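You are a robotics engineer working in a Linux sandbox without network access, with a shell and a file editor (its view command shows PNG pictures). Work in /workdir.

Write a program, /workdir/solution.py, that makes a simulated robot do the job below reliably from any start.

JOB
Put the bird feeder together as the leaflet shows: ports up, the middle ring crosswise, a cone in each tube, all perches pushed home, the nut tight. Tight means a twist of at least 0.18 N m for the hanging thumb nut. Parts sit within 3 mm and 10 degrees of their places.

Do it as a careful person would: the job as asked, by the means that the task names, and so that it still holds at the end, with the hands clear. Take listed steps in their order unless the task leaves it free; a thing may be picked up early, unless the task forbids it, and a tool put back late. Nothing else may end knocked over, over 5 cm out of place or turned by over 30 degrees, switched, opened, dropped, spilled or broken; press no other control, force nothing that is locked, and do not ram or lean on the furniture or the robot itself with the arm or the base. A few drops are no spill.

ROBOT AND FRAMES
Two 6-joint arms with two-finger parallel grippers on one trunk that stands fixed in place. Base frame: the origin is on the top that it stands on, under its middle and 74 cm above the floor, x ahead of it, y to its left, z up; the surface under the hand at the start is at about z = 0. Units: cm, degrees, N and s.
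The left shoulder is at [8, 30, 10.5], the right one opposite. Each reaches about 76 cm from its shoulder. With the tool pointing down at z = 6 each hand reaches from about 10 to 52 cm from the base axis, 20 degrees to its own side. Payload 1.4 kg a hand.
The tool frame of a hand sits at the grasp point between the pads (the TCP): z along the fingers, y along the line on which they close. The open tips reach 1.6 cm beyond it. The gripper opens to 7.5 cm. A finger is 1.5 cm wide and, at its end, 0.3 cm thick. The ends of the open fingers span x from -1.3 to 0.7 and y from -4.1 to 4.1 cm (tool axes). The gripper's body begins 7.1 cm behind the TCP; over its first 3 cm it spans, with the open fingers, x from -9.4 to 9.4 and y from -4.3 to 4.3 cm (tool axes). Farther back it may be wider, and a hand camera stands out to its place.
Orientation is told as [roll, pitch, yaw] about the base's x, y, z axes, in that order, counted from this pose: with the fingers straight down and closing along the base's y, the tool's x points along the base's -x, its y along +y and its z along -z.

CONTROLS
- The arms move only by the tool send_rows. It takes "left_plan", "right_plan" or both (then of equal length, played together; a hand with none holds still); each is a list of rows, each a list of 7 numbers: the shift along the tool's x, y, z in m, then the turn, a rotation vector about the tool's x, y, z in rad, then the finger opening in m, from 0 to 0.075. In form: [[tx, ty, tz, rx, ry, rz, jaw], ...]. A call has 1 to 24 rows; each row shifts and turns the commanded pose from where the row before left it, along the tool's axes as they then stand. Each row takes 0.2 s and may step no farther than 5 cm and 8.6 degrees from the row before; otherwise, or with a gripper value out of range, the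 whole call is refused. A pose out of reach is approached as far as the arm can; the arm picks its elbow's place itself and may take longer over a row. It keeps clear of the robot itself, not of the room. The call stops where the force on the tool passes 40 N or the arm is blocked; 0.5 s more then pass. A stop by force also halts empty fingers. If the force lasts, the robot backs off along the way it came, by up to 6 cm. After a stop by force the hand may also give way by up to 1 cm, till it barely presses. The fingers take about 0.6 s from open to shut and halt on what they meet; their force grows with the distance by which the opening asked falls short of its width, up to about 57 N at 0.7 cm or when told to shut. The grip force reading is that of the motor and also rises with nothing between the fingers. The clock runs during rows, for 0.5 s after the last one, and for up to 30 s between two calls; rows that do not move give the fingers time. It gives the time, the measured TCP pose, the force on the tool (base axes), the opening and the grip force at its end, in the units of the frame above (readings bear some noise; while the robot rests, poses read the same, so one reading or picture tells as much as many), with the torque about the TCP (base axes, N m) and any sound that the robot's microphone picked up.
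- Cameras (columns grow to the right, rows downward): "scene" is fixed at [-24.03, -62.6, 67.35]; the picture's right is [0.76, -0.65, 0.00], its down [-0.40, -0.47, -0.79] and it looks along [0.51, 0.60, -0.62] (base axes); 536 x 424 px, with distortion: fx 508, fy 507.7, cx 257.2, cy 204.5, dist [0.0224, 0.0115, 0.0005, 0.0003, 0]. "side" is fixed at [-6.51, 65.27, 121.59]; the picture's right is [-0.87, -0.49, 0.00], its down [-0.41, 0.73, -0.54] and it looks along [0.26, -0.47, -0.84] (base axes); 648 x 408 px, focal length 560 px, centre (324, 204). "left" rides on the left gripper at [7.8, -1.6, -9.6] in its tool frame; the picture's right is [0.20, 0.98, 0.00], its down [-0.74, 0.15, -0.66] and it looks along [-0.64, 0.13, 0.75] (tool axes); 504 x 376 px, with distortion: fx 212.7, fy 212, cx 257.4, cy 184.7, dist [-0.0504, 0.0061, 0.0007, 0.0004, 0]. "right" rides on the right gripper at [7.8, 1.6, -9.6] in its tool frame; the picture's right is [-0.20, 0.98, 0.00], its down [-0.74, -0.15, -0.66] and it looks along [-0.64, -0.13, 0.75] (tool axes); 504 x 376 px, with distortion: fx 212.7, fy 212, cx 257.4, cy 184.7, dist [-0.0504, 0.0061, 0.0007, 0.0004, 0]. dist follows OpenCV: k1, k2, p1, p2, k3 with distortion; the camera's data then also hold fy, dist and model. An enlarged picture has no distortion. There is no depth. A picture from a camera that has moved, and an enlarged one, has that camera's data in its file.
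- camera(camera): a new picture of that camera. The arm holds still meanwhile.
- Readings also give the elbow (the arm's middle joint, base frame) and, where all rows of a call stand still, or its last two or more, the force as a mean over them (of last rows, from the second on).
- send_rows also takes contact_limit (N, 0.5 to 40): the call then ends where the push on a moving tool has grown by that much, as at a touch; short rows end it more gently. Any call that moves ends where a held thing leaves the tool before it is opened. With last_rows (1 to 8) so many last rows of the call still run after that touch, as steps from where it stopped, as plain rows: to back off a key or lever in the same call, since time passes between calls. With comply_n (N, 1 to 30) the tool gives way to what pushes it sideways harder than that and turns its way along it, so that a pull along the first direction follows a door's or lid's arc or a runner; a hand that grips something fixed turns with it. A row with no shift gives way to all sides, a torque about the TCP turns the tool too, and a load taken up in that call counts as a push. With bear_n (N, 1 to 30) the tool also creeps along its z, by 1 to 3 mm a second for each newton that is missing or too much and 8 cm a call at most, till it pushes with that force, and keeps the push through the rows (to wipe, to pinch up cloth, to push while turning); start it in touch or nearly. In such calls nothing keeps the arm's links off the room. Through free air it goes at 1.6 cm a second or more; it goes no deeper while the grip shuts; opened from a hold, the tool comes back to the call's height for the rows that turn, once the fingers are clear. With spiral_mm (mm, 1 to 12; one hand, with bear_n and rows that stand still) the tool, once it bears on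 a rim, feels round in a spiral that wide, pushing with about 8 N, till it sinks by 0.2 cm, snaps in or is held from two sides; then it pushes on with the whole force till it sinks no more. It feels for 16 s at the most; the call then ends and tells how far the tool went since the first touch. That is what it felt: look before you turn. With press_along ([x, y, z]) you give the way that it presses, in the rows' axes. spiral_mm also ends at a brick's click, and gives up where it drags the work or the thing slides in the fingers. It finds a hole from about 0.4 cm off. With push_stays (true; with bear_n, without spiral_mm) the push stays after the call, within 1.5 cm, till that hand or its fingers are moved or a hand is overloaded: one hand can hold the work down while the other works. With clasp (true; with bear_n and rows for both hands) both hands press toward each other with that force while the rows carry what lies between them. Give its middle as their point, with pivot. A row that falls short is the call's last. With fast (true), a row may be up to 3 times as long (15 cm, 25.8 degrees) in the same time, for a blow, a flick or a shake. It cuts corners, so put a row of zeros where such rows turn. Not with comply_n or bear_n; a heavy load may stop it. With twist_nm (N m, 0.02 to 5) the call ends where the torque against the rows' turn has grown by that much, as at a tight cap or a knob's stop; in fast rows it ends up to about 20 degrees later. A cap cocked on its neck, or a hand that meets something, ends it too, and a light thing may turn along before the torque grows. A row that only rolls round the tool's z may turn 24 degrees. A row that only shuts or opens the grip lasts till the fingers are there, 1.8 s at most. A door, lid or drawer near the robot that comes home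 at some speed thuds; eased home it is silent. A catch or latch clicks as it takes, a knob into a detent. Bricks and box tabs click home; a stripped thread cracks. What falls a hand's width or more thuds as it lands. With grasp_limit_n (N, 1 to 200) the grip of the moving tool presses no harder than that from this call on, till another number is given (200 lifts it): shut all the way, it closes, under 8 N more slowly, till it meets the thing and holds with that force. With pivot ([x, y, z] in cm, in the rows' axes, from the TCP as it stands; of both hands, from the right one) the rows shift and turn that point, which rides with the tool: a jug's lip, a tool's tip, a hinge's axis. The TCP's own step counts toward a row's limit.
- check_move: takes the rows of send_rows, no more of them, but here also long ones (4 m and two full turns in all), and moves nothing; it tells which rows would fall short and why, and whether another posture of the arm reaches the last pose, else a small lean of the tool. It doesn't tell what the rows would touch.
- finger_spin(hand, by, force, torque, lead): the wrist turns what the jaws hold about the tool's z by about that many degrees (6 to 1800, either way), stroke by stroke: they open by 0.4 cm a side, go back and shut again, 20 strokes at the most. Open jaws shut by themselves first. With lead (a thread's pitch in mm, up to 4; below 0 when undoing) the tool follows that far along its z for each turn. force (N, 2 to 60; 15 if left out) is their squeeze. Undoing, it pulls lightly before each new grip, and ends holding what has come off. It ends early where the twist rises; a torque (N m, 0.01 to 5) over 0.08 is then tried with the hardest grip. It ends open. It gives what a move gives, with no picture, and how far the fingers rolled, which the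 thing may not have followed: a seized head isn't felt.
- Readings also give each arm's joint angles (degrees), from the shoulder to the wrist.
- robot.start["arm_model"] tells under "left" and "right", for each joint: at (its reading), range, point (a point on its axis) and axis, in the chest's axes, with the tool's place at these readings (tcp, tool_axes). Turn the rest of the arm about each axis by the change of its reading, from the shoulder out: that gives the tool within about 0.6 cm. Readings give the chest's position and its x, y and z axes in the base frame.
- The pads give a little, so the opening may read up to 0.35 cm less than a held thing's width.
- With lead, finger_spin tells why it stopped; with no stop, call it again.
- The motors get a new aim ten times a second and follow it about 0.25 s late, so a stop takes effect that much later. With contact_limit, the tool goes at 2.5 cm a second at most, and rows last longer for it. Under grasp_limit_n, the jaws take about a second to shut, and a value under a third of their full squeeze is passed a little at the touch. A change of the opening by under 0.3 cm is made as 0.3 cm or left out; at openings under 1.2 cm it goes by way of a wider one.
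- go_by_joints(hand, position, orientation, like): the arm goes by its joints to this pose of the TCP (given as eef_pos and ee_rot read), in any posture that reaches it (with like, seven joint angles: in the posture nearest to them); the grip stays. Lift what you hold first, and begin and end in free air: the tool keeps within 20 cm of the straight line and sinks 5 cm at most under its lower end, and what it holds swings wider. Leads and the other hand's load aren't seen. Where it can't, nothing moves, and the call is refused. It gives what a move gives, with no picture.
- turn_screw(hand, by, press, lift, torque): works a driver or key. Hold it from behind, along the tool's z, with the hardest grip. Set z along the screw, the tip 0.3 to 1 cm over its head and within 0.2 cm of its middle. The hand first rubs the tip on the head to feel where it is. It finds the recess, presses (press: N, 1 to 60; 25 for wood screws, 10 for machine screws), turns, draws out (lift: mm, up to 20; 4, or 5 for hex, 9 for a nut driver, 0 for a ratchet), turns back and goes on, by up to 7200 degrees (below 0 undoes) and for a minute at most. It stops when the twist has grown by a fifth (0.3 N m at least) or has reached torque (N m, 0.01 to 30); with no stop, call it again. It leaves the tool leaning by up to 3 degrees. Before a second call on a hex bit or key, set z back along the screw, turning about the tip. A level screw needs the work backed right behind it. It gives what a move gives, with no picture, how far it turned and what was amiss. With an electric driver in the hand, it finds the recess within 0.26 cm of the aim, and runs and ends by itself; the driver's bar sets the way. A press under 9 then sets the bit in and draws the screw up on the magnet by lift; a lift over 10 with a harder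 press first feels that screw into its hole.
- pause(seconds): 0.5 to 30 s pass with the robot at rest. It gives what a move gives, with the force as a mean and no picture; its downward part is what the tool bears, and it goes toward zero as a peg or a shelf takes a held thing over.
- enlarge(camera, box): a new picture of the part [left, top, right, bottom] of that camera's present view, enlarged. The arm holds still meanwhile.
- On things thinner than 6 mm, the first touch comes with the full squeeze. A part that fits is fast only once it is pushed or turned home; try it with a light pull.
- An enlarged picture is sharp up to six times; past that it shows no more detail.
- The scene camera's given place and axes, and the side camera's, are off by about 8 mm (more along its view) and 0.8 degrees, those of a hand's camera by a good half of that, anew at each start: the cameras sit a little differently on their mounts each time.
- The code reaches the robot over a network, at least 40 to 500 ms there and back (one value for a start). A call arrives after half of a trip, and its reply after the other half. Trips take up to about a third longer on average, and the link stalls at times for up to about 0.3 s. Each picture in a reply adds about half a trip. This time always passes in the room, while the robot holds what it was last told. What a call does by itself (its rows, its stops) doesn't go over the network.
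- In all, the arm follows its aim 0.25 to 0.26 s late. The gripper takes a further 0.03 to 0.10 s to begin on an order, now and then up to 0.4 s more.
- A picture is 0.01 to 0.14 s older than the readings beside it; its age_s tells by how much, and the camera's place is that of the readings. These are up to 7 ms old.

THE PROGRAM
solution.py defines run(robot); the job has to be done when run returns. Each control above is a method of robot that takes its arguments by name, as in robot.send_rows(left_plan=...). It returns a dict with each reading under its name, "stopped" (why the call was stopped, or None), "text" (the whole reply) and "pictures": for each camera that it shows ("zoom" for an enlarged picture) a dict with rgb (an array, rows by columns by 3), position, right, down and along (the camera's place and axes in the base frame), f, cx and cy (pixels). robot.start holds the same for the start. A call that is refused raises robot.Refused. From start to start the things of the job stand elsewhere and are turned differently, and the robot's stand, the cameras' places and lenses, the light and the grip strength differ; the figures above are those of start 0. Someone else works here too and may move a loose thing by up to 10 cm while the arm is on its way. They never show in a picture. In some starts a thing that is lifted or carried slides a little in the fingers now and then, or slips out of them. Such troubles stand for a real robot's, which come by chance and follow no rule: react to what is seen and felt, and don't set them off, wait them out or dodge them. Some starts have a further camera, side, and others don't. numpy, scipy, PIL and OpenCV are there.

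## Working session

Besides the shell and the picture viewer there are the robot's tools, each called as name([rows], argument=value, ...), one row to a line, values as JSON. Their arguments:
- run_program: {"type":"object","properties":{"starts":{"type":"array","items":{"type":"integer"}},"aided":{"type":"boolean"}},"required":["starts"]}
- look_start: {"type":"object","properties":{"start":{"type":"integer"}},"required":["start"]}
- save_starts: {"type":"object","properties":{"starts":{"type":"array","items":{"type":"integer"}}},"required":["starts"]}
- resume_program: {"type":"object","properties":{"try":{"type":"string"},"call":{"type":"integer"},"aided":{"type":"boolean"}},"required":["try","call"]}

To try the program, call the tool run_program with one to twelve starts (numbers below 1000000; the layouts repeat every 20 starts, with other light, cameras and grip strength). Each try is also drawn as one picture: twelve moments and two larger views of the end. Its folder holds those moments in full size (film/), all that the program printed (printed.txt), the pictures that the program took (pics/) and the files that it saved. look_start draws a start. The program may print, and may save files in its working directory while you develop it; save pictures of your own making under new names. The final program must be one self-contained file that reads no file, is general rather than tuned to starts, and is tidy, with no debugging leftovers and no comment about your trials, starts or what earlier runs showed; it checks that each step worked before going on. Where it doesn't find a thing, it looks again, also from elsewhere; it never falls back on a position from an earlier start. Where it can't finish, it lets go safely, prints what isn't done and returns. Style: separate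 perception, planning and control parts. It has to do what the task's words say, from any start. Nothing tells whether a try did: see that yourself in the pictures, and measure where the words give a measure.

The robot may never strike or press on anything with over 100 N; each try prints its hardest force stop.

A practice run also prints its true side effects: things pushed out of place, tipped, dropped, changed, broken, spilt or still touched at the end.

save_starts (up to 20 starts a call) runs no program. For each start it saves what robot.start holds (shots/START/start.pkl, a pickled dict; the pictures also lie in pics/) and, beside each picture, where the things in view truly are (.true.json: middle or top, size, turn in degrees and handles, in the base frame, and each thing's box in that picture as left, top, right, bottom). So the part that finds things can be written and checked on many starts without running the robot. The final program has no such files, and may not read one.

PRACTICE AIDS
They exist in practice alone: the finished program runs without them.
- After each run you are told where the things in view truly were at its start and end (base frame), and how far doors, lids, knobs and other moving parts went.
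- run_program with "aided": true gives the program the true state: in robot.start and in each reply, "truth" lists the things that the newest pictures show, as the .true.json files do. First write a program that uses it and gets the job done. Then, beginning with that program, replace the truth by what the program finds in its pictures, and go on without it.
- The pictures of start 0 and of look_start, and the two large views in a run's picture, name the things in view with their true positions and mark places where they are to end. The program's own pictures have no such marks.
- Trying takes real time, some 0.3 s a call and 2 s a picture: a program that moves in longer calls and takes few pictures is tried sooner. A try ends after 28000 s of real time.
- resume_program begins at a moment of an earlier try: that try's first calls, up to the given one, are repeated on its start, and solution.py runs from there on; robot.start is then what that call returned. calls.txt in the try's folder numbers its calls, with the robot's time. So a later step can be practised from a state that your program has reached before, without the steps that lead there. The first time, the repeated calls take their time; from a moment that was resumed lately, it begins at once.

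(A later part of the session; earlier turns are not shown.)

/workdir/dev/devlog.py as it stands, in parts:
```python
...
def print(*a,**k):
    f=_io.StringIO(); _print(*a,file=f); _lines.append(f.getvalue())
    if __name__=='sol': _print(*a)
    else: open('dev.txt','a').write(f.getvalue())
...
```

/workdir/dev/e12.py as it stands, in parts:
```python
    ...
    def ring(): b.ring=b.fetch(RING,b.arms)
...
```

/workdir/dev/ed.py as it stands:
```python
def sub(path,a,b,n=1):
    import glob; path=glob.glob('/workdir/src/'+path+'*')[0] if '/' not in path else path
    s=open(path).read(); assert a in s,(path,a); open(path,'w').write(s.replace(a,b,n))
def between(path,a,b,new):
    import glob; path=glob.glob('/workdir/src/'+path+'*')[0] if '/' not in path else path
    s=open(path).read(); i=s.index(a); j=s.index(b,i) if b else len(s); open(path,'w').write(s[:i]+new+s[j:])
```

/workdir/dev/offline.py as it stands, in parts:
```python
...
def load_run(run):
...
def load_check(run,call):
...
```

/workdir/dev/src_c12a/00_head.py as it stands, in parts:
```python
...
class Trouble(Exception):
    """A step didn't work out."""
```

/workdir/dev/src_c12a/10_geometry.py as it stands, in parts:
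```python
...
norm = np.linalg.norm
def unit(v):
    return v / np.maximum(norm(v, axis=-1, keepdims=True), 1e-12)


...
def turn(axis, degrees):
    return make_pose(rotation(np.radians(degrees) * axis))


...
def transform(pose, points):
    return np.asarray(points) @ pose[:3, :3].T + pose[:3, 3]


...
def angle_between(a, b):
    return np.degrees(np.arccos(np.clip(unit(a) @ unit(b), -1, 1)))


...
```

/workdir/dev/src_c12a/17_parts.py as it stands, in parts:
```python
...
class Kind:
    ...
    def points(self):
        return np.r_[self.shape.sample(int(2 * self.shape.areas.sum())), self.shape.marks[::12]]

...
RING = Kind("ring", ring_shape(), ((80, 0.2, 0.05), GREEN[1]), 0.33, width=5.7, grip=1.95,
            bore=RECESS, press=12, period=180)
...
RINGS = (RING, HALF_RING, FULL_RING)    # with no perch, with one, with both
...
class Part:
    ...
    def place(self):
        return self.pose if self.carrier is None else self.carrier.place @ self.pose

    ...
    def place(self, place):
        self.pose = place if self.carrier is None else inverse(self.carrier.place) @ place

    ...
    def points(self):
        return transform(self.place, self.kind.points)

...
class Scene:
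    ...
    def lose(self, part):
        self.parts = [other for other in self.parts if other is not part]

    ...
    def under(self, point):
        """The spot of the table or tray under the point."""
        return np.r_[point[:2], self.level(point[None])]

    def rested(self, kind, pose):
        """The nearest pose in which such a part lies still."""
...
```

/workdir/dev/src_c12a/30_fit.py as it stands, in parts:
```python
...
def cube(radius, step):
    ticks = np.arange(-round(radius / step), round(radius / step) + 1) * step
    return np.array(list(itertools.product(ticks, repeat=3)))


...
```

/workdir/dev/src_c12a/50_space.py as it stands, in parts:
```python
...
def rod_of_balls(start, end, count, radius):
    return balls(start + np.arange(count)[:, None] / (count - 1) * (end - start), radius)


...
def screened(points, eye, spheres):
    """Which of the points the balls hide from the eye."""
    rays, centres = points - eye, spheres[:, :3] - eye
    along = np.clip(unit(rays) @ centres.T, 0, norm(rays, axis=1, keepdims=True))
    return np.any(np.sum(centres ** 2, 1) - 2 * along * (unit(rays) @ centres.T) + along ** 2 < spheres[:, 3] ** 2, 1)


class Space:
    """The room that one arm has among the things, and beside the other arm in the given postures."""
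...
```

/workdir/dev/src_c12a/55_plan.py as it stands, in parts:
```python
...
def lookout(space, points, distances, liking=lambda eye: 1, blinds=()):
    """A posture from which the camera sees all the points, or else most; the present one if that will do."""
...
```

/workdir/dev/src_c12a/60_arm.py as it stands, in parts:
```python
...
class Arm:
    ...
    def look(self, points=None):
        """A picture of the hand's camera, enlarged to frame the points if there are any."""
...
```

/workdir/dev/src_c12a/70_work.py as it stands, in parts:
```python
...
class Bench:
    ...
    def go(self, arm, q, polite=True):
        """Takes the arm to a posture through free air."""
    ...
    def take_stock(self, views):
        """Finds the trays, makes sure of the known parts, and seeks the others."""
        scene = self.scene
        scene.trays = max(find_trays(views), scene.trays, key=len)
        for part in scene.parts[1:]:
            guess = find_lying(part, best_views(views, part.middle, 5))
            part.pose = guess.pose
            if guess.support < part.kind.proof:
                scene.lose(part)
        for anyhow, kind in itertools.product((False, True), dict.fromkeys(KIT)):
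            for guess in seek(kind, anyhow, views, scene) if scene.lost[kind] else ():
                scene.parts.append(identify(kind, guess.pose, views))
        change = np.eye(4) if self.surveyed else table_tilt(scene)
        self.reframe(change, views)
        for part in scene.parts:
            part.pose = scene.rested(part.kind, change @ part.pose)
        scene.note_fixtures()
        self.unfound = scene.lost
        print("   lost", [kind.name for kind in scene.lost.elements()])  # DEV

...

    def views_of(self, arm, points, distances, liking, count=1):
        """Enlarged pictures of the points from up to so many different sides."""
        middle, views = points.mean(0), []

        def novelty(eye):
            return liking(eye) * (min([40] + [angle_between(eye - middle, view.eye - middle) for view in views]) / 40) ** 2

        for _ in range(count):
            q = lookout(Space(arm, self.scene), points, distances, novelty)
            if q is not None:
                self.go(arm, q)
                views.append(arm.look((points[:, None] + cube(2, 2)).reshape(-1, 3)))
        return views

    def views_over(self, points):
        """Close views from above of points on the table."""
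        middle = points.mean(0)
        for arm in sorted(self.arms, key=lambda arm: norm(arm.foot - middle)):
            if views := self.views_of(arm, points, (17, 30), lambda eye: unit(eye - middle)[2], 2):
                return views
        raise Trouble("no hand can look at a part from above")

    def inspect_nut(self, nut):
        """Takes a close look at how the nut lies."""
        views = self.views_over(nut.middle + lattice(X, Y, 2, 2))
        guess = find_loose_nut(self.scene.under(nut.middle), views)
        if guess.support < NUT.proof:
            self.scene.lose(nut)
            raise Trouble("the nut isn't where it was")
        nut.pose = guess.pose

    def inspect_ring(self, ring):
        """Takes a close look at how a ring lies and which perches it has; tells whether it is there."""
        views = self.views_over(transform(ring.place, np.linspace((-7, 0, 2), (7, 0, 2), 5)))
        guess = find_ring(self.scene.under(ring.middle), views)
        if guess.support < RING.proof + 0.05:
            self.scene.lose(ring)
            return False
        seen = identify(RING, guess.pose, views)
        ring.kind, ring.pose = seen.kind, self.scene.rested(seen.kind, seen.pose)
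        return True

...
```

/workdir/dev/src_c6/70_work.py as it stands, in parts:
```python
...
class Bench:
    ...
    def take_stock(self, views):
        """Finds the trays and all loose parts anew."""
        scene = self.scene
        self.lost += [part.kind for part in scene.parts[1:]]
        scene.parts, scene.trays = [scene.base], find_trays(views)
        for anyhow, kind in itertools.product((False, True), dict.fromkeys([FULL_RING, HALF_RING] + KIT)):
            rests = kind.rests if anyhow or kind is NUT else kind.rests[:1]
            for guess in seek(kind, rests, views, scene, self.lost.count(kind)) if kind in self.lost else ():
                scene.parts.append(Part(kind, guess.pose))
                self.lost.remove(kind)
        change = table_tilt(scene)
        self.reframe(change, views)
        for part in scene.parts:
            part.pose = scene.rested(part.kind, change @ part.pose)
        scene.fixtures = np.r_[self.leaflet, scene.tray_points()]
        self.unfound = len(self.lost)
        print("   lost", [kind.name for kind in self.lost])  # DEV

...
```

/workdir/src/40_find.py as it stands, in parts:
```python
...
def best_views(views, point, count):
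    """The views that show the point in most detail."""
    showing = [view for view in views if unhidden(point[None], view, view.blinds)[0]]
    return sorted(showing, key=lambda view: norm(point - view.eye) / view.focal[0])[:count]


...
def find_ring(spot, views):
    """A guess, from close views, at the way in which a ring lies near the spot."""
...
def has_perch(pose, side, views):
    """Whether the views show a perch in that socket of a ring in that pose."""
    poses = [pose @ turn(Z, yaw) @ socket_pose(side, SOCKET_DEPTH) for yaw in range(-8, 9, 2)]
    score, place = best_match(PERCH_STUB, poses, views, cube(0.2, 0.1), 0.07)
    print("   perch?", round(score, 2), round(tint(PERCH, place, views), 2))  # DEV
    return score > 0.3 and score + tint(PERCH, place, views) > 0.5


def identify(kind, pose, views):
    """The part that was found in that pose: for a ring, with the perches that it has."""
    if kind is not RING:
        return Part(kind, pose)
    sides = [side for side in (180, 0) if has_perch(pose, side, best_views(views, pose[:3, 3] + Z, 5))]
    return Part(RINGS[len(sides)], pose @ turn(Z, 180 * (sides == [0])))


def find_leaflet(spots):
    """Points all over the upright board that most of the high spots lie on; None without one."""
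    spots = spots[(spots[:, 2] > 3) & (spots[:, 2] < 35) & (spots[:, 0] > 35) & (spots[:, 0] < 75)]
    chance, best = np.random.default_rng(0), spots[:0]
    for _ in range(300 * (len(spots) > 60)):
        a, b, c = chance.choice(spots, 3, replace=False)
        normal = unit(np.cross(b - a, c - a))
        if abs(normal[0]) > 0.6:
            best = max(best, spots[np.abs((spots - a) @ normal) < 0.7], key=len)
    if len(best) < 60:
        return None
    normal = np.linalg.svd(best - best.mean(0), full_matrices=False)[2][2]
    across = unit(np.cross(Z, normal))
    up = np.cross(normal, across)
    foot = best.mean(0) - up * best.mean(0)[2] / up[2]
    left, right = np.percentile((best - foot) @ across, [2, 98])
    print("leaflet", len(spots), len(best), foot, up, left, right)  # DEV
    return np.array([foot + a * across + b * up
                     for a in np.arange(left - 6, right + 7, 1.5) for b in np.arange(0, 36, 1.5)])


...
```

View /workdir/dev/m.png

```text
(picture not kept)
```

```bash
cd /workdir; cat src/55_plan.py
```

```text
# ======================================================================================
# Planning: where to look from, how to grasp, where to work
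# ======================================================================================

SIGHT = np.array([1.8, 0, 3.0])         # the camera has a free view through this point of the tool
HOVER = shift(4.5 * Z)
PALM_LEVEL = ROD_TOP - 12               # with a part lower than this, the hand's body is beside the rod
CHANCE = np.random.default_rng(0)


def climb(merit, low, high, draws=1000, steps=120):
    """The values in these bounds with the highest merit found; None if none has any."""
    starts = CHANCE.uniform(low, high, (draws, len(low)))
    peaks = []
    for best, values in sorted(((merit(values), values) for values in starts), key=lambda peak: -peak[0])[:4]:
        for size in np.geomspace(0.06, 0.01, steps):
            step = np.clip(values + CHANCE.normal(0, size * np.subtract(high, low)), low, high)
            best, values = max((best, values), (merit(step), step), key=lambda peak: peak[0])
        peaks.append((best, values))
    best, values = max(peaks, key=lambda peak: peak[0])
    print("   climb", merit.__qualname__.split(".")[0], np.array([peak[0] for peak in peaks]), values.round())  # DEV
    return values if best > 0 else None


def aimed(arm, target, aside, tilt, lean, roll, distance):
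    """A pose of the hand from which its camera looks at the target."""
    eye = arm.camera[:3, 3]
    return (hand_pose(target, heading(target - arm.foot) + aside, tilt) @ turn(X, lean) @ turn(Z, roll)
            @ shift(-eye - distance * unit(SIGHT - eye)))


def detail(view, points):
    """From 0 to 1, how well a view shows each of these points of the table."""
    rays = view.eye - points
    free = read_pixels(view.free, view.project(points)[None])[0] * (-rays @ view.pose[:3, 2] > 1)
    return free * np.minimum(1, np.maximum(unit(rays)[:, 2], points[:, 2] > 8) * 900 / np.sum(rays ** 2, 1))


def survey_postures(space, points, count, tilts=(-25, 30), clearance=3.5):
    """Postures whose views between them show the points several times over."""
    arm, options = space.arm, []
    for _ in range(6000):
        tool = aimed(arm, CHANCE.choice(points), *CHANCE.uniform((-180, tilts[0], -30, 0, 23), (180, tilts[1], 30, 0, 34)))
        if len(options) < 10 * count + 20 and space.comfort(tool, clearance=clearance) > 0.45:
            options.append((arm.chain.reach(tool), detail(arm.prospect(tool), points)))
    wanted, chosen = np.ones(len(points)), []
    while options and len(chosen) < count:
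        q, shown = options.pop(np.argmax([wanted @ shown for _, shown in options]))
        wanted *= 1 - 0.5 * shown
        chosen.append(q)
    return chosen


def tour(start, postures):
    """The postures in an order that keeps the way short."""
    order, left = [start], list(postures)
    while left:
        order.append(left.pop(np.argmin([travel(order[-1], q) for q in left])))
    return order[1:]


def grasp_at(point, azimuth, tilt):
    """The hand with its finger tips either side of the point."""
    return hand_pose(point, azimuth, tilt) @ shift((-np.clip(tilt / 75, -0.5, 0.56), 0, -1.58))


def grasp_of(kind, azimuth, tilt, foot=(0, 0, 0)):
    """The hand that holds such a part upright with its foot there."""
    return grasp_at(foot + kind.grip * Z + kind.bite * direction(azimuth), azimuth, tilt)


def opening_for(kind):
    return min(OPEN, kind.width + 1.8)


def viewing_opening(kind):
    """An opening with which the fingers leave the view on such a part free."""
    return min(OPEN, 4 * kind.width)


def crossing(scene, arm, spot):
    """By how many degrees the arm has to swing past the base to get there."""
    inward = -np.sign(arm.foot[1])
    return max(0, inward * (heading(spot - arm.foot) - heading(scene.base.middle - arm.foot)))


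def ease_of(space, tool, kind):
    """How comfortable it is to come down to a pose from above, and to shut the fingers on such a part."""
    ease, wide = 1, opening_for(kind)
    for height, opening, clearance in ((0, wide, 0.2), (0, (wide + kind.width) / 2, 0.1), (0, kind.width, 0.1),
                                       (1.5, wide, 0.2), (3, wide, 0.2), (HOVER[2, 3], viewing_opening(kind), 0.2)):
        ease = ease and min(ease, space.comfort(shift(height * Z) @ tool, opening, clearance))
    return ease / (1 + crossing(space.scene, space.arm, tool[:3, 3]) / 20)


def meeting(scene, ring, perch, side):
    """Poses of the ring and of the perch in its socket's mouth that suit both arms."""
    arms = holder, pusher = ring.carrier, perch.carrier
    spaces = [Space(arm, scene, partner=[]) for arm in arms]
    mouth = socket_pose(side, 0)
    across = heading((inverse(ring.pose @ mouth))[:3, 1]) - heading(inverse(perch.pose)[:3, 2])

    def poses(values):
        *spot, aside, tilt, roll, twist = values
        place = hand_pose(spot, heading(spot - holder.foot) + aside, tilt) @ turn(Z, roll) @ ring.pose
        return place, mouth @ turn(Z, across + twist)

    def merit(values):
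        place, seat = poses(values)
        socket, postures, ease = place @ seat, [], 1
        tools = [place @ inverse(ring.pose)] + [socket @ shift(out * Z) @ inverse(perch.pose) for out in (-1.8, PERCH_CLEAR)]
        for arm, tool, push in zip((holder, pusher, pusher), tools, (PERCH_PUSH, -PERCH_PUSH, 0)):
            q = arm.chain.reach(tool, -20)
            if q is None:
                return -9
            strained = q + arm.chain.strain(q, push * socket[:3, 2], inverse(tool) @ socket)
            ease = min(ease, arm.chain.margin(q) / 26, (arm.chain.margin(strained) + 6) / 26)
            postures.append(q)
        if ease < 0.3:
            return ease - 5
        gap = arms_gap(holder, *postures[:2])
        room = min(spaces[0].clearance(postures[0]), spaces[1].clearance(postures[1]),
                   spaces[1].clearance(postures[2]) + 1)
        if min(gap - 0.8, room - 1.5) < 0:
            return min(gap - 0.8, room - 1.5) / 5
        off_base = norm((socket[:3, 3] - scene.base.middle)[:2])
        return (ease + min(gap / 2, 1) + room / FAR + 0.3 * min(off_base / 14, 1) - 2.3
                - 0.004 * sum(crossing(scene, arm, values[:3]) for arm in arms)
                - 0.01 * values[2] - 0.5 * np.sin(np.radians(values[6])) ** 2)

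    for draws in (2500, 5000, 10000):
        values = climb(merit, (12, -28, 6, -80, 0, -150, -90), (48, 28, 35, 80, 90, 150, 270), draws)
        if values is not None:
            return poses(values)
    raise Trouble("no room to bring a perch to its ring")


def lookout(space, points, distances, liking=lambda eye: 1, blinds=()):
    """A posture from which the camera sees all the points, or else most; the present one if that will do."""
    arm = space.arm

    def worth(tool, spare=0.0):
        q, view = arm.chain.reach(tool), arm.prospect(tool)
        if q is None:
            return -9
        seen = view.shows(view.project(points), 15) & unhidden(points, view, [*view.blinds, *blinds])
        lack = np.maximum(0, (np.mean(~seen) - spare, 1 - space.clearance(q, OPEN) / 2.5, 1 - arm.chain.margin(q) / 8)).sum()
        return liking(view.eye) - 0.3 + spare - (1 + 3 * lack if lack else 0)

    def pose(values):
        return aimed(arm, points.mean(0) + values[:3], *values[3:])

    if worth(arm.goal) > 0.5 and norm(arm.prospect(arm.goal).eye - points.mean(0)) < distances[1] + 3:
        return arm.q_goal
    for draws, spare in ((400, 0), (3000, 0), (3000, 0.25)):
        values = climb(lambda values: worth(pose(values), spare), (-8, -8, -10, -90, 0, -25, -40, distances[0]),
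                       (8, 8, 10, 90, 85, 25, 40, distances[1]), draws, 60)
        if values is not None:
            return arm.chain.reach(pose(values))
    return None


def sidestep(space):
    """A posture near the present one that is well clear of everything."""
    arm = space.arm

    def merit(change):
        q = arm.q_goal + change
        spare = min(space.clearance(q) - 3, (arm.chain.margin(q) - 5) / 5, 1)
        return spare + (1 - travel(arm.q_goal, q) / 60 if spare > 0 else 0)

    change = climb(merit, [-0.8] * 6, [0.8] * 6, 150, 40)
    return arm.home if change is None else arm.q_goal + change


def top_grasps(part):
    """(liking, pose of the hand) for taking a part from above."""
    axis = part.place[:3, 2]
    if part.kind is PERCH:
        under = 0.5 if part.middle[2] > 1.5 else 0.25
        return [(1 - abs(tilt + 10) / 30 - abs(lean) / 100, shift(part.middle) @ turn(axis, lean)
                 @ grasp_at(end * axis - under * Z, heading(end * axis), tilt))
                for end in (0.2, -0.2) for tilt in (0, -10, -20) for lean in range(-30, 31, 10)]
    foot, yaw = part.place[:3, 3], heading(part.place[:3, 0])
    if part.tumbled:                    # the fingers stay above its sockets or, if it lies upside down, beside them
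        if axis[2] > -0.3:
            grasps = [grasp_at(2.1 * Z + 0.3 * np.sign(tilt) * direction(aside), aside, tilt)
                      for aside in range(0, 360, 6) for tilt in range(-45, 91, 15)]
        else:
            grasps = [RING_FLIP @ grasp_at(1.2 * Z, side + aside, tilt)
                      for side in (0, 180) for aside in range(-45, 46, 15) for tilt in (-30, 55)]
        return [(1 - abs(tool[2, 1]) - abs(tool[2, 0] - 0.5) / 3, tool)
                for tool in part.place @ grasps if abs(tool[2, 1]) < 0.3]
    if abs(axis[2]) < 0.9:
        return [(0.5 + under - (abs(tilt) + abs(lean)) / 100, shift(part.middle) @ turn(axis, lean)
                 @ grasp_at(0.3 * axis - under * Z, heading(end * axis), tilt))
                for end in (1, -1) for under in (0.5, 0.25) for tilt in (0, 15, -15) for lean in range(-30, 31, 15)]
    if part.kind in RINGS:
        return [(1 - (abs(tilt) + abs(aside)) / 100, grasp_at(foot + 0.5 * Z, yaw + side + aside, tilt))
                for side in (0, 180) for aside in range(-45, 46, 15) for tilt in range(-30, 21, 10)]
    return [(1 - abs(tilt) / 150 - abs(off) / 2, grasp_at(foot + part.kind.grip * Z, azimuth, tilt) @ shift(off * X))
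            for azimuth in range(0, 360, 10) for tilt in range(-30, 31, 15) for off in (0, 0.3, -0.3)]


def from_above(scene, parts, arms):
    """(ease, arm, part, pose of the hand) for the one of the parts that is handiest from above."""
    options = []
    for part, arm in itertools.product(parts, arms):
        space = Space(arm, scene, without=[part], partner=[])
        options += [(ease_of(space, tool, part.kind) * liking * CHANCE.uniform(0.95, 1), arm, part, tool)
                    for liking, tool in top_grasps(part)]
    return max(options, key=lambda option: option[0], default=(0, None, None, None))


def threading_ways(scene, kind, seat):
    """(ease, arm, grasp, yaw of the part) for bringing a part down the rod to that pose."""
    foot, ways = scene.base.place[:3, 3], []
    for arm in scene.arms:
        space = Space(arm, scene, without=[scene.held_by(arm), scene.base], partner=[])
        for tilt, azimuth in itertools.product(kind.tilts, range(-120, 121, 6)):
            ease = min(space.comfort(grasp_of(kind, azimuth, tilt, foot + height * Z), OPEN, 0.6)
                       for height in np.linspace(seat[2, 3], ROD_TOP + 2.5, 4))
            aside = wrapped(azimuth - heading(seat[:3, 0]), 180) if kind.period > 1 else 0
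            if ease and abs(aside) < 58:
                ease *= 1 - (abs(aside) + abs(wrapped(azimuth - heading(foot - arm.foot)))) / 400
                ways.append((ease * CHANCE.uniform(0.93, 1), arm, grasp_of(kind, aside, tilt), azimuth - aside))
    if not ways:
        raise Trouble(f"no hand can bring the {kind.name} down the rod")
    return sorted(ways, key=lambda way: -way[0])


def stroke_range(scene, arm, grasp, heights):
    """The yaws, in clockwise order, through which a hand with that grasp can turn the nut."""
    space = Space(arm, scene, without=[scene.held_by(arm)], partner=[])
    spots = transform(scene.base.place, np.outer(heights, Z))

    def free(yaw):
        postures = [arm.chain.reach(shift(spot) @ turn(Z, yaw) @ grasp) for spot in spots]
        return all(q is not None and arm.chain.margin(q) > 8 and space.clearance(q, 4) > 0.3 for q in postures)

    runs = [list(run) for is_free, run in itertools.groupby(range(150, -151, -3), free) if is_free]
    return max(runs, key=len, default=[0])


def holding(part, spot, yaw):
    """The pose of the hand that holds its part upright at the spot."""
    return shift(spot) @ turn(Z, yaw) @ inverse(part.pose)


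def palm_gap(part):
    """How far the edge of the hand's body stays from the axis of the part that it holds."""
    axis = inverse(part.pose)
    return -transform(axis, PALM_EDGE)[:2] @ unit(axis[:2, 2])


def righting_way(scene, kind, seat, place):
    """(arm, pose of the part, pose of the hand, yaw on the rod) for taking hold of a part that is off its seat.

    The hand leans with the part, so that its body stays clear of the rod as it rights it.
    """
    spaces, options = {arm: Space(arm, scene, without=[scene.base], partner=[]) for arm in scene.arms}, []
    for (ease, arm, grasp, yaw), pitch in itertools.product(threading_ways(scene, kind, seat), (0, 4, 8, 12, 16)):
        spin = yaw - heading(place[:3, 0])
        pose = place @ turn(Z, spin - wrapped(spin, kind.period))
        tool = (shift(place[:3, 3]) @ turn(Z, heading(pose[:3, 0])) @ grasp
                @ shift(FINGER_TIPS) @ turn(Y, -pitch) @ shift(-FINGER_TIPS))
        held = Part(kind, inverse(tool) @ pose)
        lack = max(0, 0.7 - palm_gap(held)) * (seat[2, 3] < PALM_LEVEL)
        ease *= min(spaces[arm].comfort(hand, OPEN, 0.6) for hand in (tool, holding(held, seat[:3, 3], yaw)))
        options.append((ease / (1 + 5 * lack + pitch / 30), arm, pose, tool, yaw))
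    return max(options, key=lambda option: option[0])[1:]


def handiest(scene, parts, ways):
    """(ease, arm, part, its pose, grasp, yaw on the rod) for taking up one of the parts in one of the ways.

    A part looks the same from several sides, so its pose may be told as turned.
    """
    distinct = {}
    for ease, arm, grasp, yaw in ways:
        distinct.setdefault((arm, grasp.round(3).tobytes()), (ease, arm, grasp, yaw))
    options = []
    for part in parts:
        spaces = {arm: Space(arm, scene, without=[part], partner=[]) for arm in scene.arms}
        for angle in range(0, 360, max(part.kind.period, 10)):
            pose = part.place @ turn(Z, angle)
            options += [(ease * ease_of(spaces[arm], pose @ grasp, part.kind), arm, part, pose, grasp, yaw)
                        for ease, arm, grasp, yaw in distinct.values()]
    best = max(options, key=lambda option: option[0])
    print("   handiest", best[1].name, round(best[0], 2), round(best[-1]))  # DEV
    return best


def staging_place(scene, part, taker, grasp):
    """Where a held part can be set down so that an arm can take it up with that grasp, or None."""
    giver, kind = part.carrier, part.kind
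    spaces = [Space(arm, scene, without=[part], partner=[]) for arm in (giver, taker)]
    corners, outline = np.concatenate(scene.trays), kind.points[::5]

    def place(values):
        spot = scene.under(values)
        azimuth = heading(spot - taker.foot) + values[2]
        return shift(spot) @ turn(Z, azimuth - heading(grasp[:3, 2])) @ part.rest

    def turned(values):
        return place(values) @ turn(Z, values[3] // kind.period * kind.period)

    def merit(values):
        room = min(3, spaces[0].gap(balls(transform(place(values), outline), 0)).min())
        ease = ease_of(spaces[1], place(values) @ grasp, kind) if room > 1.2 else 0
        return ease and ease * room * ease_of(spaces[0], turned(values) @ inverse(part.pose), kind)

    values = climb(merit, (*corners.min(0) - 3, -60, 0), (*corners.max(0) + 3, 60, 359), 3000, 40)
    return None if values is None else turned(values)


def spare_place(scene, part):
    """Where a held part can be set down out of the way, if need be where it came from.

    A ring that had tumbled goes down as nearly upright as may be, so that it settles on its foot.
    """
    arm, kind = part.carrier, part.kind
    space, corners = Space(arm, scene, without=[part], partner=[]), np.concatenate(scene.trays)
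    lying = np.eye(4) if kind in RINGS else make_pose(part.origin[:3, :3])
    closing, most_lean = part.pose[1, :3], 90 * Part(kind, part.origin).tumbled

    def place(x, y, yaw, lean=0):
        return shift(scene.under(np.array([x, y]))) @ turn(Z, yaw) @ kind.grounded(lying @ turn(closing, lean))

    def merit(values):
        room = min(FAR, space.gap(balls(transform(place(*values[:3]), kind.points[::5]), 0)).min())
        ease = ease_of(space, place(*values) @ inverse(part.pose), kind) if room > 1.2 else 0
        return ease * room / (1 + norm(values[:2] - part.middle[:2]) / 50 + (values[3] / 35) ** 4)

    values = climb(merit, (*corners.min(0), 0, -most_lean), (*corners.max(0), 360, most_lean), 2000 + 40 * most_lean, 40)
    return part.origin if values is None else place(*values)
```

```bash
cd /workdir; cat src/50_space.py; cat dev/ed.py; cat dev/offline.py | head -90
```

```text
# ======================================================================================
# Planning: free space and paths
# ======================================================================================

def balls(points, radius):
    spheres = np.full((np.size(points) // 3, 4), float(radius))
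    spheres[:, :3] = points
    return spheres


def rod_of_balls(start, end, count, radius):
    return balls(start + np.arange(count)[:, None] / (count - 1) * (end - start), radius)


FINGER_BALLS = balls(np.r_[FINGERS[1].marks[::5], FINGERS[1].sample(30)], 0.15)
PALM_BALLS = np.r_[
    balls(np.linspace((-8.9, -3.8, -6.7), (-8.9, 3.8, -6.7), 13), 0.5),
    balls(list(itertools.product((-7.9, -4.4, -0.9), (-2.8, 0, 2.8), [-8.0])), 1.8),
    balls(np.linspace((-4.4, 0, -11), (-4.4, 0, -18), 3), 3.2),
    balls([(-8, 0, -10.5)], 1.8)]
PLATE = np.array(list(itertools.product((-2, 2), (-9, -6, 6, 9), [-5.8])))


class Body:
    """An arm in one posture, as balls: where it truly is, or where its motors' readings put it."""

    def __init__(self, arm, q, opening=OPEN, told=False):
        links = arm.motors.links(arm.motors.readings(q)) if told else arm.chain.links(q)
        self.tool, (foot, shoulder, elbow, wrist, cross, _), axes = links
        self.outreach = (transform(self.tool, WRIST_AT) - foot)[:2] @ unit((shoulder - foot)[:2])
        camera = arm.mount[:3, 3]
        finger = FINGER_BALLS + [0, opening / 2, 0, 0]
        gripper = np.vstack([finger, finger * [1, -1, 1, 1], PALM_BALLS, balls(camera, 1.6),
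                             balls(camera - (0.4, 0, 1.6), 1.9), rod_of_balls((-1, 0, -11.7), camera, 6, 0.7)])
        gripper[:, :3] = transform(self.tool, gripper[:, :3])
        motor = ((cross - wrist) @ axes[4]) * axes[4]
        self.fingers = gripper[:2 * len(finger)]
        self.hand = np.vstack([self.fingers[::5], gripper[2 * len(finger):], balls(wrist, 5),
                               rod_of_balls(cross + 0.2 * motor, cross + 0.8 * motor, 2, 3.9)])
        self.moving = np.vstack([self.hand, balls(elbow, 6), rod_of_balls(elbow + 3 * Z, wrist, 8, 5)])
        self.upper = np.vstack([balls(foot + PLATE, 3.8 if told else 2), balls([foot - 2 * Z, shoulder - 1.6 * Z], 5.6),
                                rod_of_balls(shoulder, elbow, 10, 4.6)])
        self.all = np.vstack([self.moving, self.upper])


def gap_between(first, second):
    return (cdist(first[:, :3], second[:, :3]) - first[:, 3:] - second[:, 3]).min()


def arms_gap(arm, q, other_q):
    """How far two arms are apart, in truth and by the readings that the robot itself goes by."""
    return min(gap_between(Body(arm, q, arm.opening, told).all,
                           Body(arm.partner, other_q, arm.partner.opening, told).all) for told in (False, True))


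TRUNK_BALLS = np.r_[balls(np.linspace((0, 0, 8), (0, 0, 60), 20), 3), balls((0, 0, 2), 6.5)]
LEVERS = np.array([45, 45, 40, 28, 22, 13])     # about how far a joint moves the hand, per radian
FAR = 5.0


def travel(start, goal):
    return norm((goal - start) * LEVERS)


def screened(points, eye, spheres):
    """Which of the points the balls hide from the eye."""
    rays, centres = points - eye, spheres[:, :3] - eye
    along = np.clip(unit(rays) @ centres.T, 0, norm(rays, axis=1, keepdims=True))
    return np.any(np.sum(centres ** 2, 1) - 2 * along * (unit(rays) @ centres.T) + along ** 2 < spheres[:, 3] ** 2, 1)


class Space:
    """The room that one arm has among the things, and beside the other arm in the given postures."""

    def __init__(self, arm, scene, without=(), partner=None):
        self.arm, self.scene, other = arm, scene, arm.partner
        parts = [part for part in scene.parts if part not in without]
        carriers = (None, other) if partner is None else (None,)
        things = [scene.fixtures] + [part.points for part in parts if part.carrier in carriers]
        if scene.base in parts and scene.unchecked:
            things.append(transform(scene.base.place, scene.unchecked.points))
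        self.things = cKDTree(np.concatenate(things))
        self.robot = [np.concatenate([TRUNK_BALLS] + [Body(other, q, other.opening, told).all
                                                      for q in ([other.q] if partner is None else partner)])
                      for told in (False, True)]
        self.load = np.concatenate([np.zeros((0, 3))] + [transform(part.pose, part.kind.points)
                                                         for part in parts if part.carrier is arm])

    def gap(self, spheres):
        """How far the balls are from all things, up to FAR."""
        return self.things.query(spheres[:, :3], distance_upper_bound=2 * FAR + 1)[0] - spheres[:, 3]

    def gaps(self, q, opening=None):
        """How far the arm and its load are from the robot itself, from the table and from the things."""
        opening = self.arm.opening if opening is None else opening
        body = Body(self.arm, q, opening)
        load = balls(transform(body.tool, self.load[::3]), 0.1)
        own = min(gap_between(np.vstack([body.hand, load]), body.upper),
                  gap_between(np.vstack([body.moving, load]), self.robot[False]))
        if own < FAR + 2:
            told = Body(self.arm, q, opening, True)
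            own = min(own + 0.5, gap_between(told.hand, told.upper), gap_between(told.moving, self.robot[True]))
        own = min(own, body.outreach - 1)       # with the wrist over its foot, the arm is at a dead point
        moving = np.vstack([body.moving, body.fingers, load, body.upper[-6:]])
        floor = moving[:, 2] - moving[:, 3] + 0.3
        floor -= self.scene.level(moving) if floor.min() < FAR else 0
        return np.minimum(FAR, (own - 0.6, floor.min(), self.gap(moving).min()))

    def clearance(self, q, opening=None):
        return self.gaps(q, opening).min()

    def advance(self, start, goal, needs):
        """The last posture on the straight way to the goal that keeps the clearance needs(q)."""
        way, gone, last = max(travel(start, goal), 1e-6), 0, start
        while last is not goal:
            q = start + (goal - start) * gone / way if gone < way else goal
            spare = self.clearance(q) - needs(q)
            if spare < 0:
                break
            last, gone = q, gone + 0.6 + 0.8 * spare
        return last

    def route(self, start, goal, margin):
        """Joint waypoints of a free way to the goal, or None. Grows a tree from either end."""
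        ends = [(q, self.clearance(q) - 0.3) for q in (start, goal)]

        def needs(q):
            return min(margin, *(gap + 0.04 * margin * travel(end, q) for end, gap in ends))

        if self.advance(start, goal, needs) is goal:
            return [goal]
        chain, trees = self.arm.chain, [[[start]], [[goal]]]
        for attempt in range(700):
            spot = start + (goal - start) * CHANCE.random()
            spot += CHANCE.normal(size=6) * CHANCE.uniform(2, min(8 + attempt / 6, 35)) / LEVERS
            spot, branches = chain.true(chain.within_limits(chain.readings(spot), 0.05)), {}
            for k in (attempt % 2, 1 - attempt % 2):
                branch = min(trees[k], key=lambda way: travel(way[-1], spot))
                end = self.advance(branch[-1], spot, needs)
                branches[k] = branch + [end if end is spot else 0.2 * branch[-1] + 0.8 * end]
                if end is not spot and travel(branch[-1], end) < 1.5:
                    break
                trees[k].append(branches[k])
                spot = branches[k][-1]
            if len(branches) == 2 and branches[0][-1] is branches[1][-1]:
                return self.shortened(branches[0] + branches[1][-2::-1], needs)[1:]
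        return None

    def shortened(self, way, needs):
        """Cuts the corners of a way, and leaves out the waypoints that aren't needed."""
        for _ in range(12 * len(way)):
            if len(way) < 3:
                break
            k = CHANCE.integers(1, len(way) - 1)
            before, after = way[k - 1], way[k + 1]
            inner = CHANCE.dirichlet((1, 4, 1)) @ way[k - 1:k + 2]
            if self.advance(before, after, needs) is after:
                del way[k]
            elif self.advance(inner, after, needs) is after and self.advance(inner, before, needs) is before:
                way[k] = inner
        return way

    def comfort(self, tool, opening=None, clearance=0.0):
        """From 0 to 1, how far a pose is from joint limits and from touching; 0 if it won't do."""
        q = self.arm.chain.reach(tool)
        if q is None:
            return 0
        rooms = self.gaps(q, opening) - clearance
        roominess = np.prod(np.minimum((0.3, 0.7, 0.1) + rooms * (0.4, 0.5, 0.6), 1))
        return 0 if rooms.min() < 0 else roominess * np.clip(0.3 + self.arm.chain.margin(q) / 25, 0.1, 1)
def sub(path,a,b,n=1):
    import glob; path=glob.glob('/workdir/src/'+path+'*')[0] if '/' not in path else path
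    s=open(path).read(); assert a in s,(path,a); open(path,'w').write(s.replace(a,b,n))
def between(path,a,b,new):
    import glob; path=glob.glob('/workdir/src/'+path+'*')[0] if '/' not in path else path
    s=open(path).read(); i=s.index(a); j=s.index(b,i) if b else len(s); open(path,'w').write(s[:i]+new+s[j:])
import glob,pickle,sys,time
def load(upto='99'):
    g={'__name__':'sol'}
    import types
    m=types.ModuleType('sol'); sys.modules['sol']=m
    for f in sorted(glob.glob('/workdir/src/*.py')):
        if f.split('/')[-1][:2]<=upto: exec(compile(open(f).read(),f,'exec'),m.__dict__)
    exec(compile(open('/workdir/dev/devlog.py').read(),'devlog','exec'),m.__dict__)
    return {k:v for k,v in m.__dict__.items() if not k.startswith('__')}
globals().update(load())
np.set_printoptions(precision=2,suppress=True,linewidth=200)
class Obj: pass
def picture(run,ref):
    return cv2.imdecode(np.fromfile(run+'/views.bin',np.uint8,ref[1],offset=ref[0]) if isinstance(ref,tuple) else ref,1)
class Lazy(View):
    @cached_property
    def rgb(self): return picture(self._run,self._ref)
def lazy(run,d):
    v=Lazy.__new__(Lazy); v.__dict__.update(d); v._ref=v.__dict__.pop('rgb'); v._run=run; v._ridges={}; v.blinds=[]
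    return v
def load_run(run):
    if '/' not in run: run=sorted(glob.glob(f'/workdir/runs/{run}*'))[0]
    L=pickle.load(open(run+'/log.pkl','rb')); V=[]
    for d in L['views']:
        v=lazy(run,d); V.append(v)
        for p,w in d.get('hands',[]): v.blinds+=hand_shapes(p,w)
    L['views']=V; A={}
    for d in L['arms']:
        a=Obj(); a.__dict__.update(d)
        for k in('chain','motors'): c=Chain.__new__(Chain); c.__dict__.update(d[k]); setattr(a,k,c)
        A[a.name]=a; DEV.upgrade(a)
    L['arms']=A
    return L
def sheet(ims,cols,out='/workdir/dev/m.png',labels=None,flip=True):
    h=max(i.shape[0] for i in ims); w=max(i.shape[1] for i in ims); W=np.zeros((h*((len(ims)+cols-1)//cols),w*cols,3),np.uint8)
    for k,i in enumerate(ims):
        W[h*(k//cols):h*(k//cols)+i.shape[0],w*(k%cols):w*(k%cols)+i.shape[1]]=i[::-1,::-1] if flip else i
        if labels: cv2.putText(W,str(labels[k]),(w*(k%cols)+3,h*(k//cols)+13),0,.45,(255,0,0),1,cv2.LINE_AA)
    cv2.imwrite(out,W[...,::-1])

def overlay(view,px,su,scale=1,crop=None):
    im=view.rgb; o=np.zeros(2)
    if crop and len(px):
        c=(px.min(0)+px.max(0))/2; half=max((px.max(0)-px.min(0)).max()/2*1.15,20); o=c-half; scale=crop/(2*half)
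        im=cv2.warpAffine(im,np.array([[scale,0,-o[0]*scale],[0,scale,-o[1]*scale]]),(crop,crop),flags=cv2.INTER_CUBIC)
    else: im=cv2.warpAffine(im,np.array([[scale,0,0],[0,scale,0.]]),(int(im.shape[1]*scale),int(im.shape[0]*scale)),flags=cv2.INTER_LINEAR)
    for p,s in zip((px-o)*scale,su): cv2.circle(im,tuple(int(x) for x in p*16),12,(255,255,255) if s>.4 else (255,0,0),-1,cv2.LINE_AA,4)
    return im
def fit_images(rec,V,**k): return [overlay(V[i],px,su,**k) for i,_,px,su in rec['views']]
def rectify(v,T,a,b,ra,rb,o=np.zeros(3),s=50):
    A,B=np.meshgrid(np.arange(ra[0],ra[1],1/s),np.arange(rb[0],rb[1],1/s))
    im=read_pixels(v.rgb,v.project(transform(T,o+A[...,None]*a+B[...,None]*b))); im=np.uint8(255*(im/255.)**.6)
    for k in range(int(np.ceil(ra[0])),int(ra[1])+1):
        for m in range(int(np.ceil(rb[0])),int(rb[1])+1): cv2.circle(im,(int((k-ra[0])*s),int((m-rb[0])*s)),1,(255,0,0) if k and m else (0,255,0),-1)
        cv2.putText(im,str(k),(int((k-ra[0])*s),10),0,.35,(255,0,0),1)
    for m in range(int(np.ceil(rb[0])),int(rb[1])+1): cv2.putText(im,str(m),(0,int((m-rb[0])*s)),0,.35,(255,0,0),1)
    return im
def load_check(run,call):
    import io,zlib,base64
    L=pickle.load(open(glob.glob(f'/workdir/runs/{run}*')[0]+'/log.pkl','rb')); G=sys.modules['sol'].__dict__
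    class U(pickle.Unpickler):
        def persistent_load(u,k): return None if k=='robot' else G[k]
    job=U(io.BytesIO(zlib.decompress(base64.b64decode(L['checks'][call][1])))).load()
    for a in job.arms: DEV.upgrade(a)
    return job
```

```bash
cd /workdir; sed -n 1,100p src/30_fit.py; grep -n "blinds" src/20_camera.py src/60_arm.py; grep -h "perch?" runs/03[0-9]_start*/dev.txt | awk '{print $2, $3}' | sort -n | awk '{k=int($1*20)/20; n[k]++; if($2>m[k])m[k]=$2} END{for(k in n) print k, n[k], m[k]}' | sort -n
```

```text
# ======================================================================================
# Perception: fitting shapes to the edges in pictures
# ======================================================================================

@dataclass(eq=False)
class Guess:
    """Where a shape is thought to be. Its doubt counts along the given axes."""
    shape: Shape
    pose: np.ndarray
    doubt: np.ndarray
    axes: np.ndarray = field(default_factory=lambda: np.eye(3))
    support: float = 0.0                # the share of its edges that the pictures show


def unhidden(points, view, blinds):
    """Which points are in the picture with none of the (shape, pose) in front of them."""
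    seen = view.shows(view.project(points), 2) & ((points - view.eye) @ view.pose[:3, 2] > 1)
    for shape, pose in blinds:
        back = inverse(pose)
        seen[seen] = ~shape.hides(transform(back, points[seen]), transform(back, view.eye))
    return seen


def visible_marks(shape, pose, view, others=(), most=220):
    marks = shape.outline(transform(inverse(pose), view.eye))
    marks = marks[view.shows(view.project(transform(pose, shape.marks[marks])))][:3 * most]
    blinds = [*view.blinds, *others, (shape, pose)]
    return marks[unhidden(transform(pose, shape.marks[marks]), view, blinds)][:most]


def project_marks(shape, pose, marks, view):
    """Their places, their pixels, the edges' normals there, and the pixels along these per cm."""
    points, tangents = transform(pose, shape.marks[marks]), shape.tangents[marks] @ pose[:3, :3].T
    pixels = view.project(points)
    normals = unit(view.project(points + 0.01 * tangents) - pixels)[:, ::-1] * [1, -1]
    across = unit(np.cross(points - view.eye, tangents))
    gain = np.sum((view.project(points + 0.01 * across) - pixels) * normals, 1) / 0.01
    return points, pixels, normals, across * gain[:, None]


def read_pixels(image, pixels):
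    return cv2.remap(image, pixels.astype(np.float32), None, cv2.INTER_LINEAR)


def edge_strength(edges, pixels, normals):
    """For rows of pixels, each row with one normal: how strong an edge runs across it."""
    doubled = np.c_[normals[:, 0] ** 2 - normals[:, 1] ** 2, 2 * normals[:, 0] * normals[:, 1]]
    return np.einsum("nkd,nd->nk", read_pixels(edges, pixels), doubled)


def nearest_edges(view, pixels, normals, reach):
    """How many pixels along each normal the likeliest edge lies, and how sure that is."""
    span = np.ceil(min(2.5 * reach.max(), 40)) + 1
    steps = np.arange(-span, span + 1)
    across = pixels[:, None] + steps[:, None] * normals[:, None]
    along = normals[:, None, ::-1] * [1, -1]
    line = sum(edge_strength(view.edges, across + k * along, normals) for k in (-2.5, 0, 2.5)) / 2
    before, here, after = line[:, :-2], line[:, 1:-1], line[:, 2:]
    peak = (here >= before) & (here > after) & (here > view.grain)
    offsets = steps[1:-1] + (after - before) / np.where(peak, 4 * here - 2 * before - 2 * after, 1e9)
    sureness = np.where(peak, 1 - view.grain / np.maximum(here, view.grain), 0)
    sureness *= np.exp(-0.5 * (offsets / reach[:, None]) ** 2)
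    best = np.arange(len(pixels)), sureness.argmax(1)
    return offsets[best], sureness[best]


def fit(guesses, views, reach=0.15, view_doubts=None):
    """Moves the guesses till their edges lie on those in the views, from about reach cm off."""
    bodies = [*guesses, *views]
    starts = [body.pose for body in bodies]
    axes = [np.kron(np.eye(2), guess.axes) for guess in guesses] + [np.eye(6)] * len(views)
    view_doubts = view_doubts or [VIEW_DOUBT if len(views) > 1 else SURE] * len(views)
    stiffness = np.concatenate([guess.doubt for guess in guesses] + view_doubts) ** -2
    steps = np.zeros((len(bodies), 6))
    pairs = list(itertools.product(enumerate(guesses), enumerate(views, len(guesses))))
    for lap, slack in enumerate(np.r_[np.geomspace(reach, 0.02, 9), 0.02, 0.02, 0.02]):
        if lap % 6 == 0:
            marks = [visible_marks(guess.shape, guess.pose, view,
                                   [(other.shape, other.pose) for other in guesses if other is not guess])
                     for (_, guess), (_, view) in pairs]
        curvature, slope = np.diag(stiffness), -stiffness * steps.ravel()
        found, sought = np.zeros((2, len(guesses)))
        for ((i, guess), (j, view)), chosen in zip(pairs, marks):
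            if len(chosen) < 3:
                continue
            points, pixels, normals, gains = project_marks(guess.shape, guess.pose, chosen, view)
            spread = np.hypot(slack * norm(gains, axis=1), 0.9)
            offsets, sureness = nearest_edges(view, pixels, normals, spread)
            rows = np.zeros((len(chosen), *steps.shape))
            rows[:, i] = np.c_[gains, np.cross(points - guess.pose[:3, 3], gains)] @ axes[i]
            rows[:, j] = -np.c_[gains, np.cross(points - view.eye, gains)]
            rows = rows.reshape(len(chosen), -1)
            weighted = rows.T * sureness / spread ** 2 * min(1, 60 / len(chosen))
            curvature, slope = curvature + weighted @ rows, slope + weighted @ offsets
            found[i], sought[i] = found[i] + sureness.sum(), sought[i] + len(chosen)
        steps += np.linalg.solve(curvature, slope).reshape(steps.shape)
        for body, start, frame, step in zip(bodies, starts, axes, steps):
            body.pose = nudged(start, frame @ step)
    for guess, share in zip(guesses, found / np.maximum(sought, 20)):
src/20_camera.py:28:        self.blinds = []                # (shape, pose) of the fingers when it was taken
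src/20_camera.py:38:        self.blinds = [(shape, change @ pose) for shape, pose in self.blinds[:3]] + self.blinds[3:]
src/20_camera.py:79:        for shape, pose in self.blinds[:2]:
src/60_arm.py:135:        view.pose, view.blinds = tool @ self.camera, hand_shapes(tool, opening)
src/60_arm.py:143:        view.blinds += hand_shapes(self.partner.place, self.partner.width)
src/60_arm.py:152:        view.pose, view.blinds = tool @ self.camera, hand_shapes(tool, view.width)
0 188 0.79
0.05 43 0.76
0.1 5 0.95
0.15 1 0.03
0.3 2 0.66
0.35 3 0.67
0.4 10 0.68
0.45 11 0.73
0.5 14 0.75
0.55 26 0.77
0.6 30 0.75
0.65 47 0.78
0.7 39 0.75
0.75 33 0.78
0.8 17 0.75
0.85 5 0.72
```

```bash
cd /workdir/dev; PYTHONPATH=.:$PYTHONPATH python3 - <<'E'
from ed import *
between('70','    def views_of(self, arm, points, distances, liking, count=1):','    def inspect_nut(self, nut):','''    def views_of(self, arm, points, distances, liking, count=1):
        """Enlarged pictures of the points from up to so many different sides."""
        middle, views = points.mean(0), []

        def novelty(eye):
            return liking(eye) * (min([40] + [angle_between(eye - middle, view.eye - middle) for view in views]) / 40) ** 2

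        for _ in range(count):
            q = lookout(Space(arm, self.scene), points, distances, novelty)
            if q is not None:
                self.go(arm, q)
                views.append(arm.look((points[:, None] + cube(2, 2)).reshape(-1, 3)))
        return views

    def views_over(self, points):
        """Close views from above of points on the table, with the other hand out of the way."""
        middle, base = points.mean(0), self.scene.base
        stack = rod_of_balls(base.place[:3, 3], transform(base.place, 19 * Z), 8, RING.radius)

        def liking(eye):
            return unit(eye - middle)[2] - screened(points, eye, stack).mean() / 2

        for arm in sorted(self.arms, key=lambda arm: norm(arm.foot - middle)):
            if norm((arm.partner.place[:3, 3] - middle)[:2]) < 15:
                self.go(arm.partner, arm.partner.home)
            if views := self.views_of(arm, points, (17, 30), liking, 2):
                for view in views:
                    view.blinds.append((base.kind.shape, base.place))
                return views
        raise Trouble("no hand can look at a part from above")

''')
sub('70','''            if guess.support < part.kind.proof:
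                scene.lose(part)
        for anyhow''','''            if guess.support < part.kind.proof:
                scene.lose(part)
            elif part.kind in RINGS[:-1]:
                count_perches(part, views)
        for anyhow''')
sub('70','''                scene.parts.append(identify(kind, guess.pose, views))
''','''                scene.parts.append(Part(kind, guess.pose))
                if kind is RING:
                    count_perches(scene.parts[-1], views)
''')
sub('70','''        seen = identify(RING, guess.pose, views)
        ring.kind, ring.pose = seen.kind, self.scene.rested(seen.kind, seen.pose)
''','''        ring.pose = guess.pose
        count_perches(ring, views)
        ring.pose = self.scene.rested(ring.kind, ring.pose)
''')
between('40','def identify(kind, pose, views):','def find_leaflet','''def count_perches(ring, views):
    """Sets the kind of a loose ring by the perches that the views show in it."""
    sides = [side for side in (180, 0) if has_perch(ring.pose, side, best_views(views, ring.middle, 5))]
    ring.kind, ring.pose = RINGS[len(sides)], ring.pose @ turn(Z, 180 * (sides == [0]))


''')
E
grep -n "identify" ../src/*.py *.py | head; cat > t136.py <<'E'
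from offline import *
L=load_run('038_start142'); job=load_check('038_start142',989); V=[v for v in L['views'] if v.call in (980,989)]
base=job.scene.base; ring=[p for p in job.scene.parts if p.kind in RINGS][0]
print(ring.middle, RINGS.index(ring.kind))
count_perches(ring,V); print(RINGS.index(ring.kind))
for v in V: v.blinds.append((base.kind.shape,base.place))
t=time.time(); g=find_ring(job.scene.under(ring.middle),V); print(time.time()-t); ring.pose=g.pose
count_perches(ring,V); print(RINGS.index(ring.kind))
for v in V: count_perches(ring,[v])
E
python3 t136.py; cat res.sh; cat last2.py; cat main.py
```

```text
e31.py:92:        if identify(RING, find_lying(ring, views).pose, views).kind is not FULL_RING:
t102.py:11:                print(f[-3:],r['call'],'%.2f'%r['support'][0],e[:3,3],'tilt %.1f yaw %.0f'%(angle_between(g.pose[:3,2],Z),wrapped(heading(e[:3,0]),180)),RINGS.index(identify(RING,g.pose,W).kind),'%.0fs'%(time.time()-t0))
[40.22 -0.15  1.5 ] 1
   perch? 0.43 0.46
   perch? 0.18 0.02
1
   ring [40.22 -0.15  1.47] [ 0. -0.  1.] [0.28 0.96 0.  ] 0.51
   ring [40.22 -0.15  1.47] [ 0. -0.  1.] [0.28 0.96 0.  ] 0.50
   ring [40.22 -0.15  1.46] [ 0. -0.  1.] [0.28 0.96 0.  ] 0.50
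   ring [40.1  -0.2   1.59] [-0.   -0.02 -1.  ] [ 0.26  0.96 -0.02] 0.34
   ring [40.19 -0.16  1.5 ] [-0.    0.01 -1.  ] [0.32 0.95 0.01] 0.42
   ring [40.2  -0.14  1.47] [-0.01  0.01 -1.  ] [0.38 0.93 0.  ] 0.40
3.1967244148254395
   perch? 0.16 0.25
   perch? 0.42 0.46
1
   perch? 0.0 0.0
   perch? 0.0 0.0
   perch? 0.42 0.46
   perch? 0.16 0.25
#!/bin/bash
# res.sh RUN CALL [exp]
cd /workdir; dev/build.sh ${3:-dev/main.py}; python3 dev/state.py $1 $2
LAST=2

def main(robot):
    global ATTEMPTS
    b=DEV.restore(robot); again=b is not None and getattr(b,'label','').startswith('trouble')
    if b is None: b=Assembly(robot); b.step=0
    steps=[(b.survey,),(b.square_up,)]+[(b.mount,*s) for s in LEAFLET]+[(b.tighten,)]
    if again and b.surveyed: b.persist(lambda:(b.free_hands(),b.square_up()))
    try:
        while b.step<min(len(steps),globals().get('LAST',99)):
            ATTEMPTS=3 if b.step==14 else 6
            b.persist(*steps[b.step]); b.step+=1; DEV.check(b,'step%d'%b.step)
    except Trouble as t: print('!! GAVE UP',t)
    b.withdraw(); print('END step',b.step)
```

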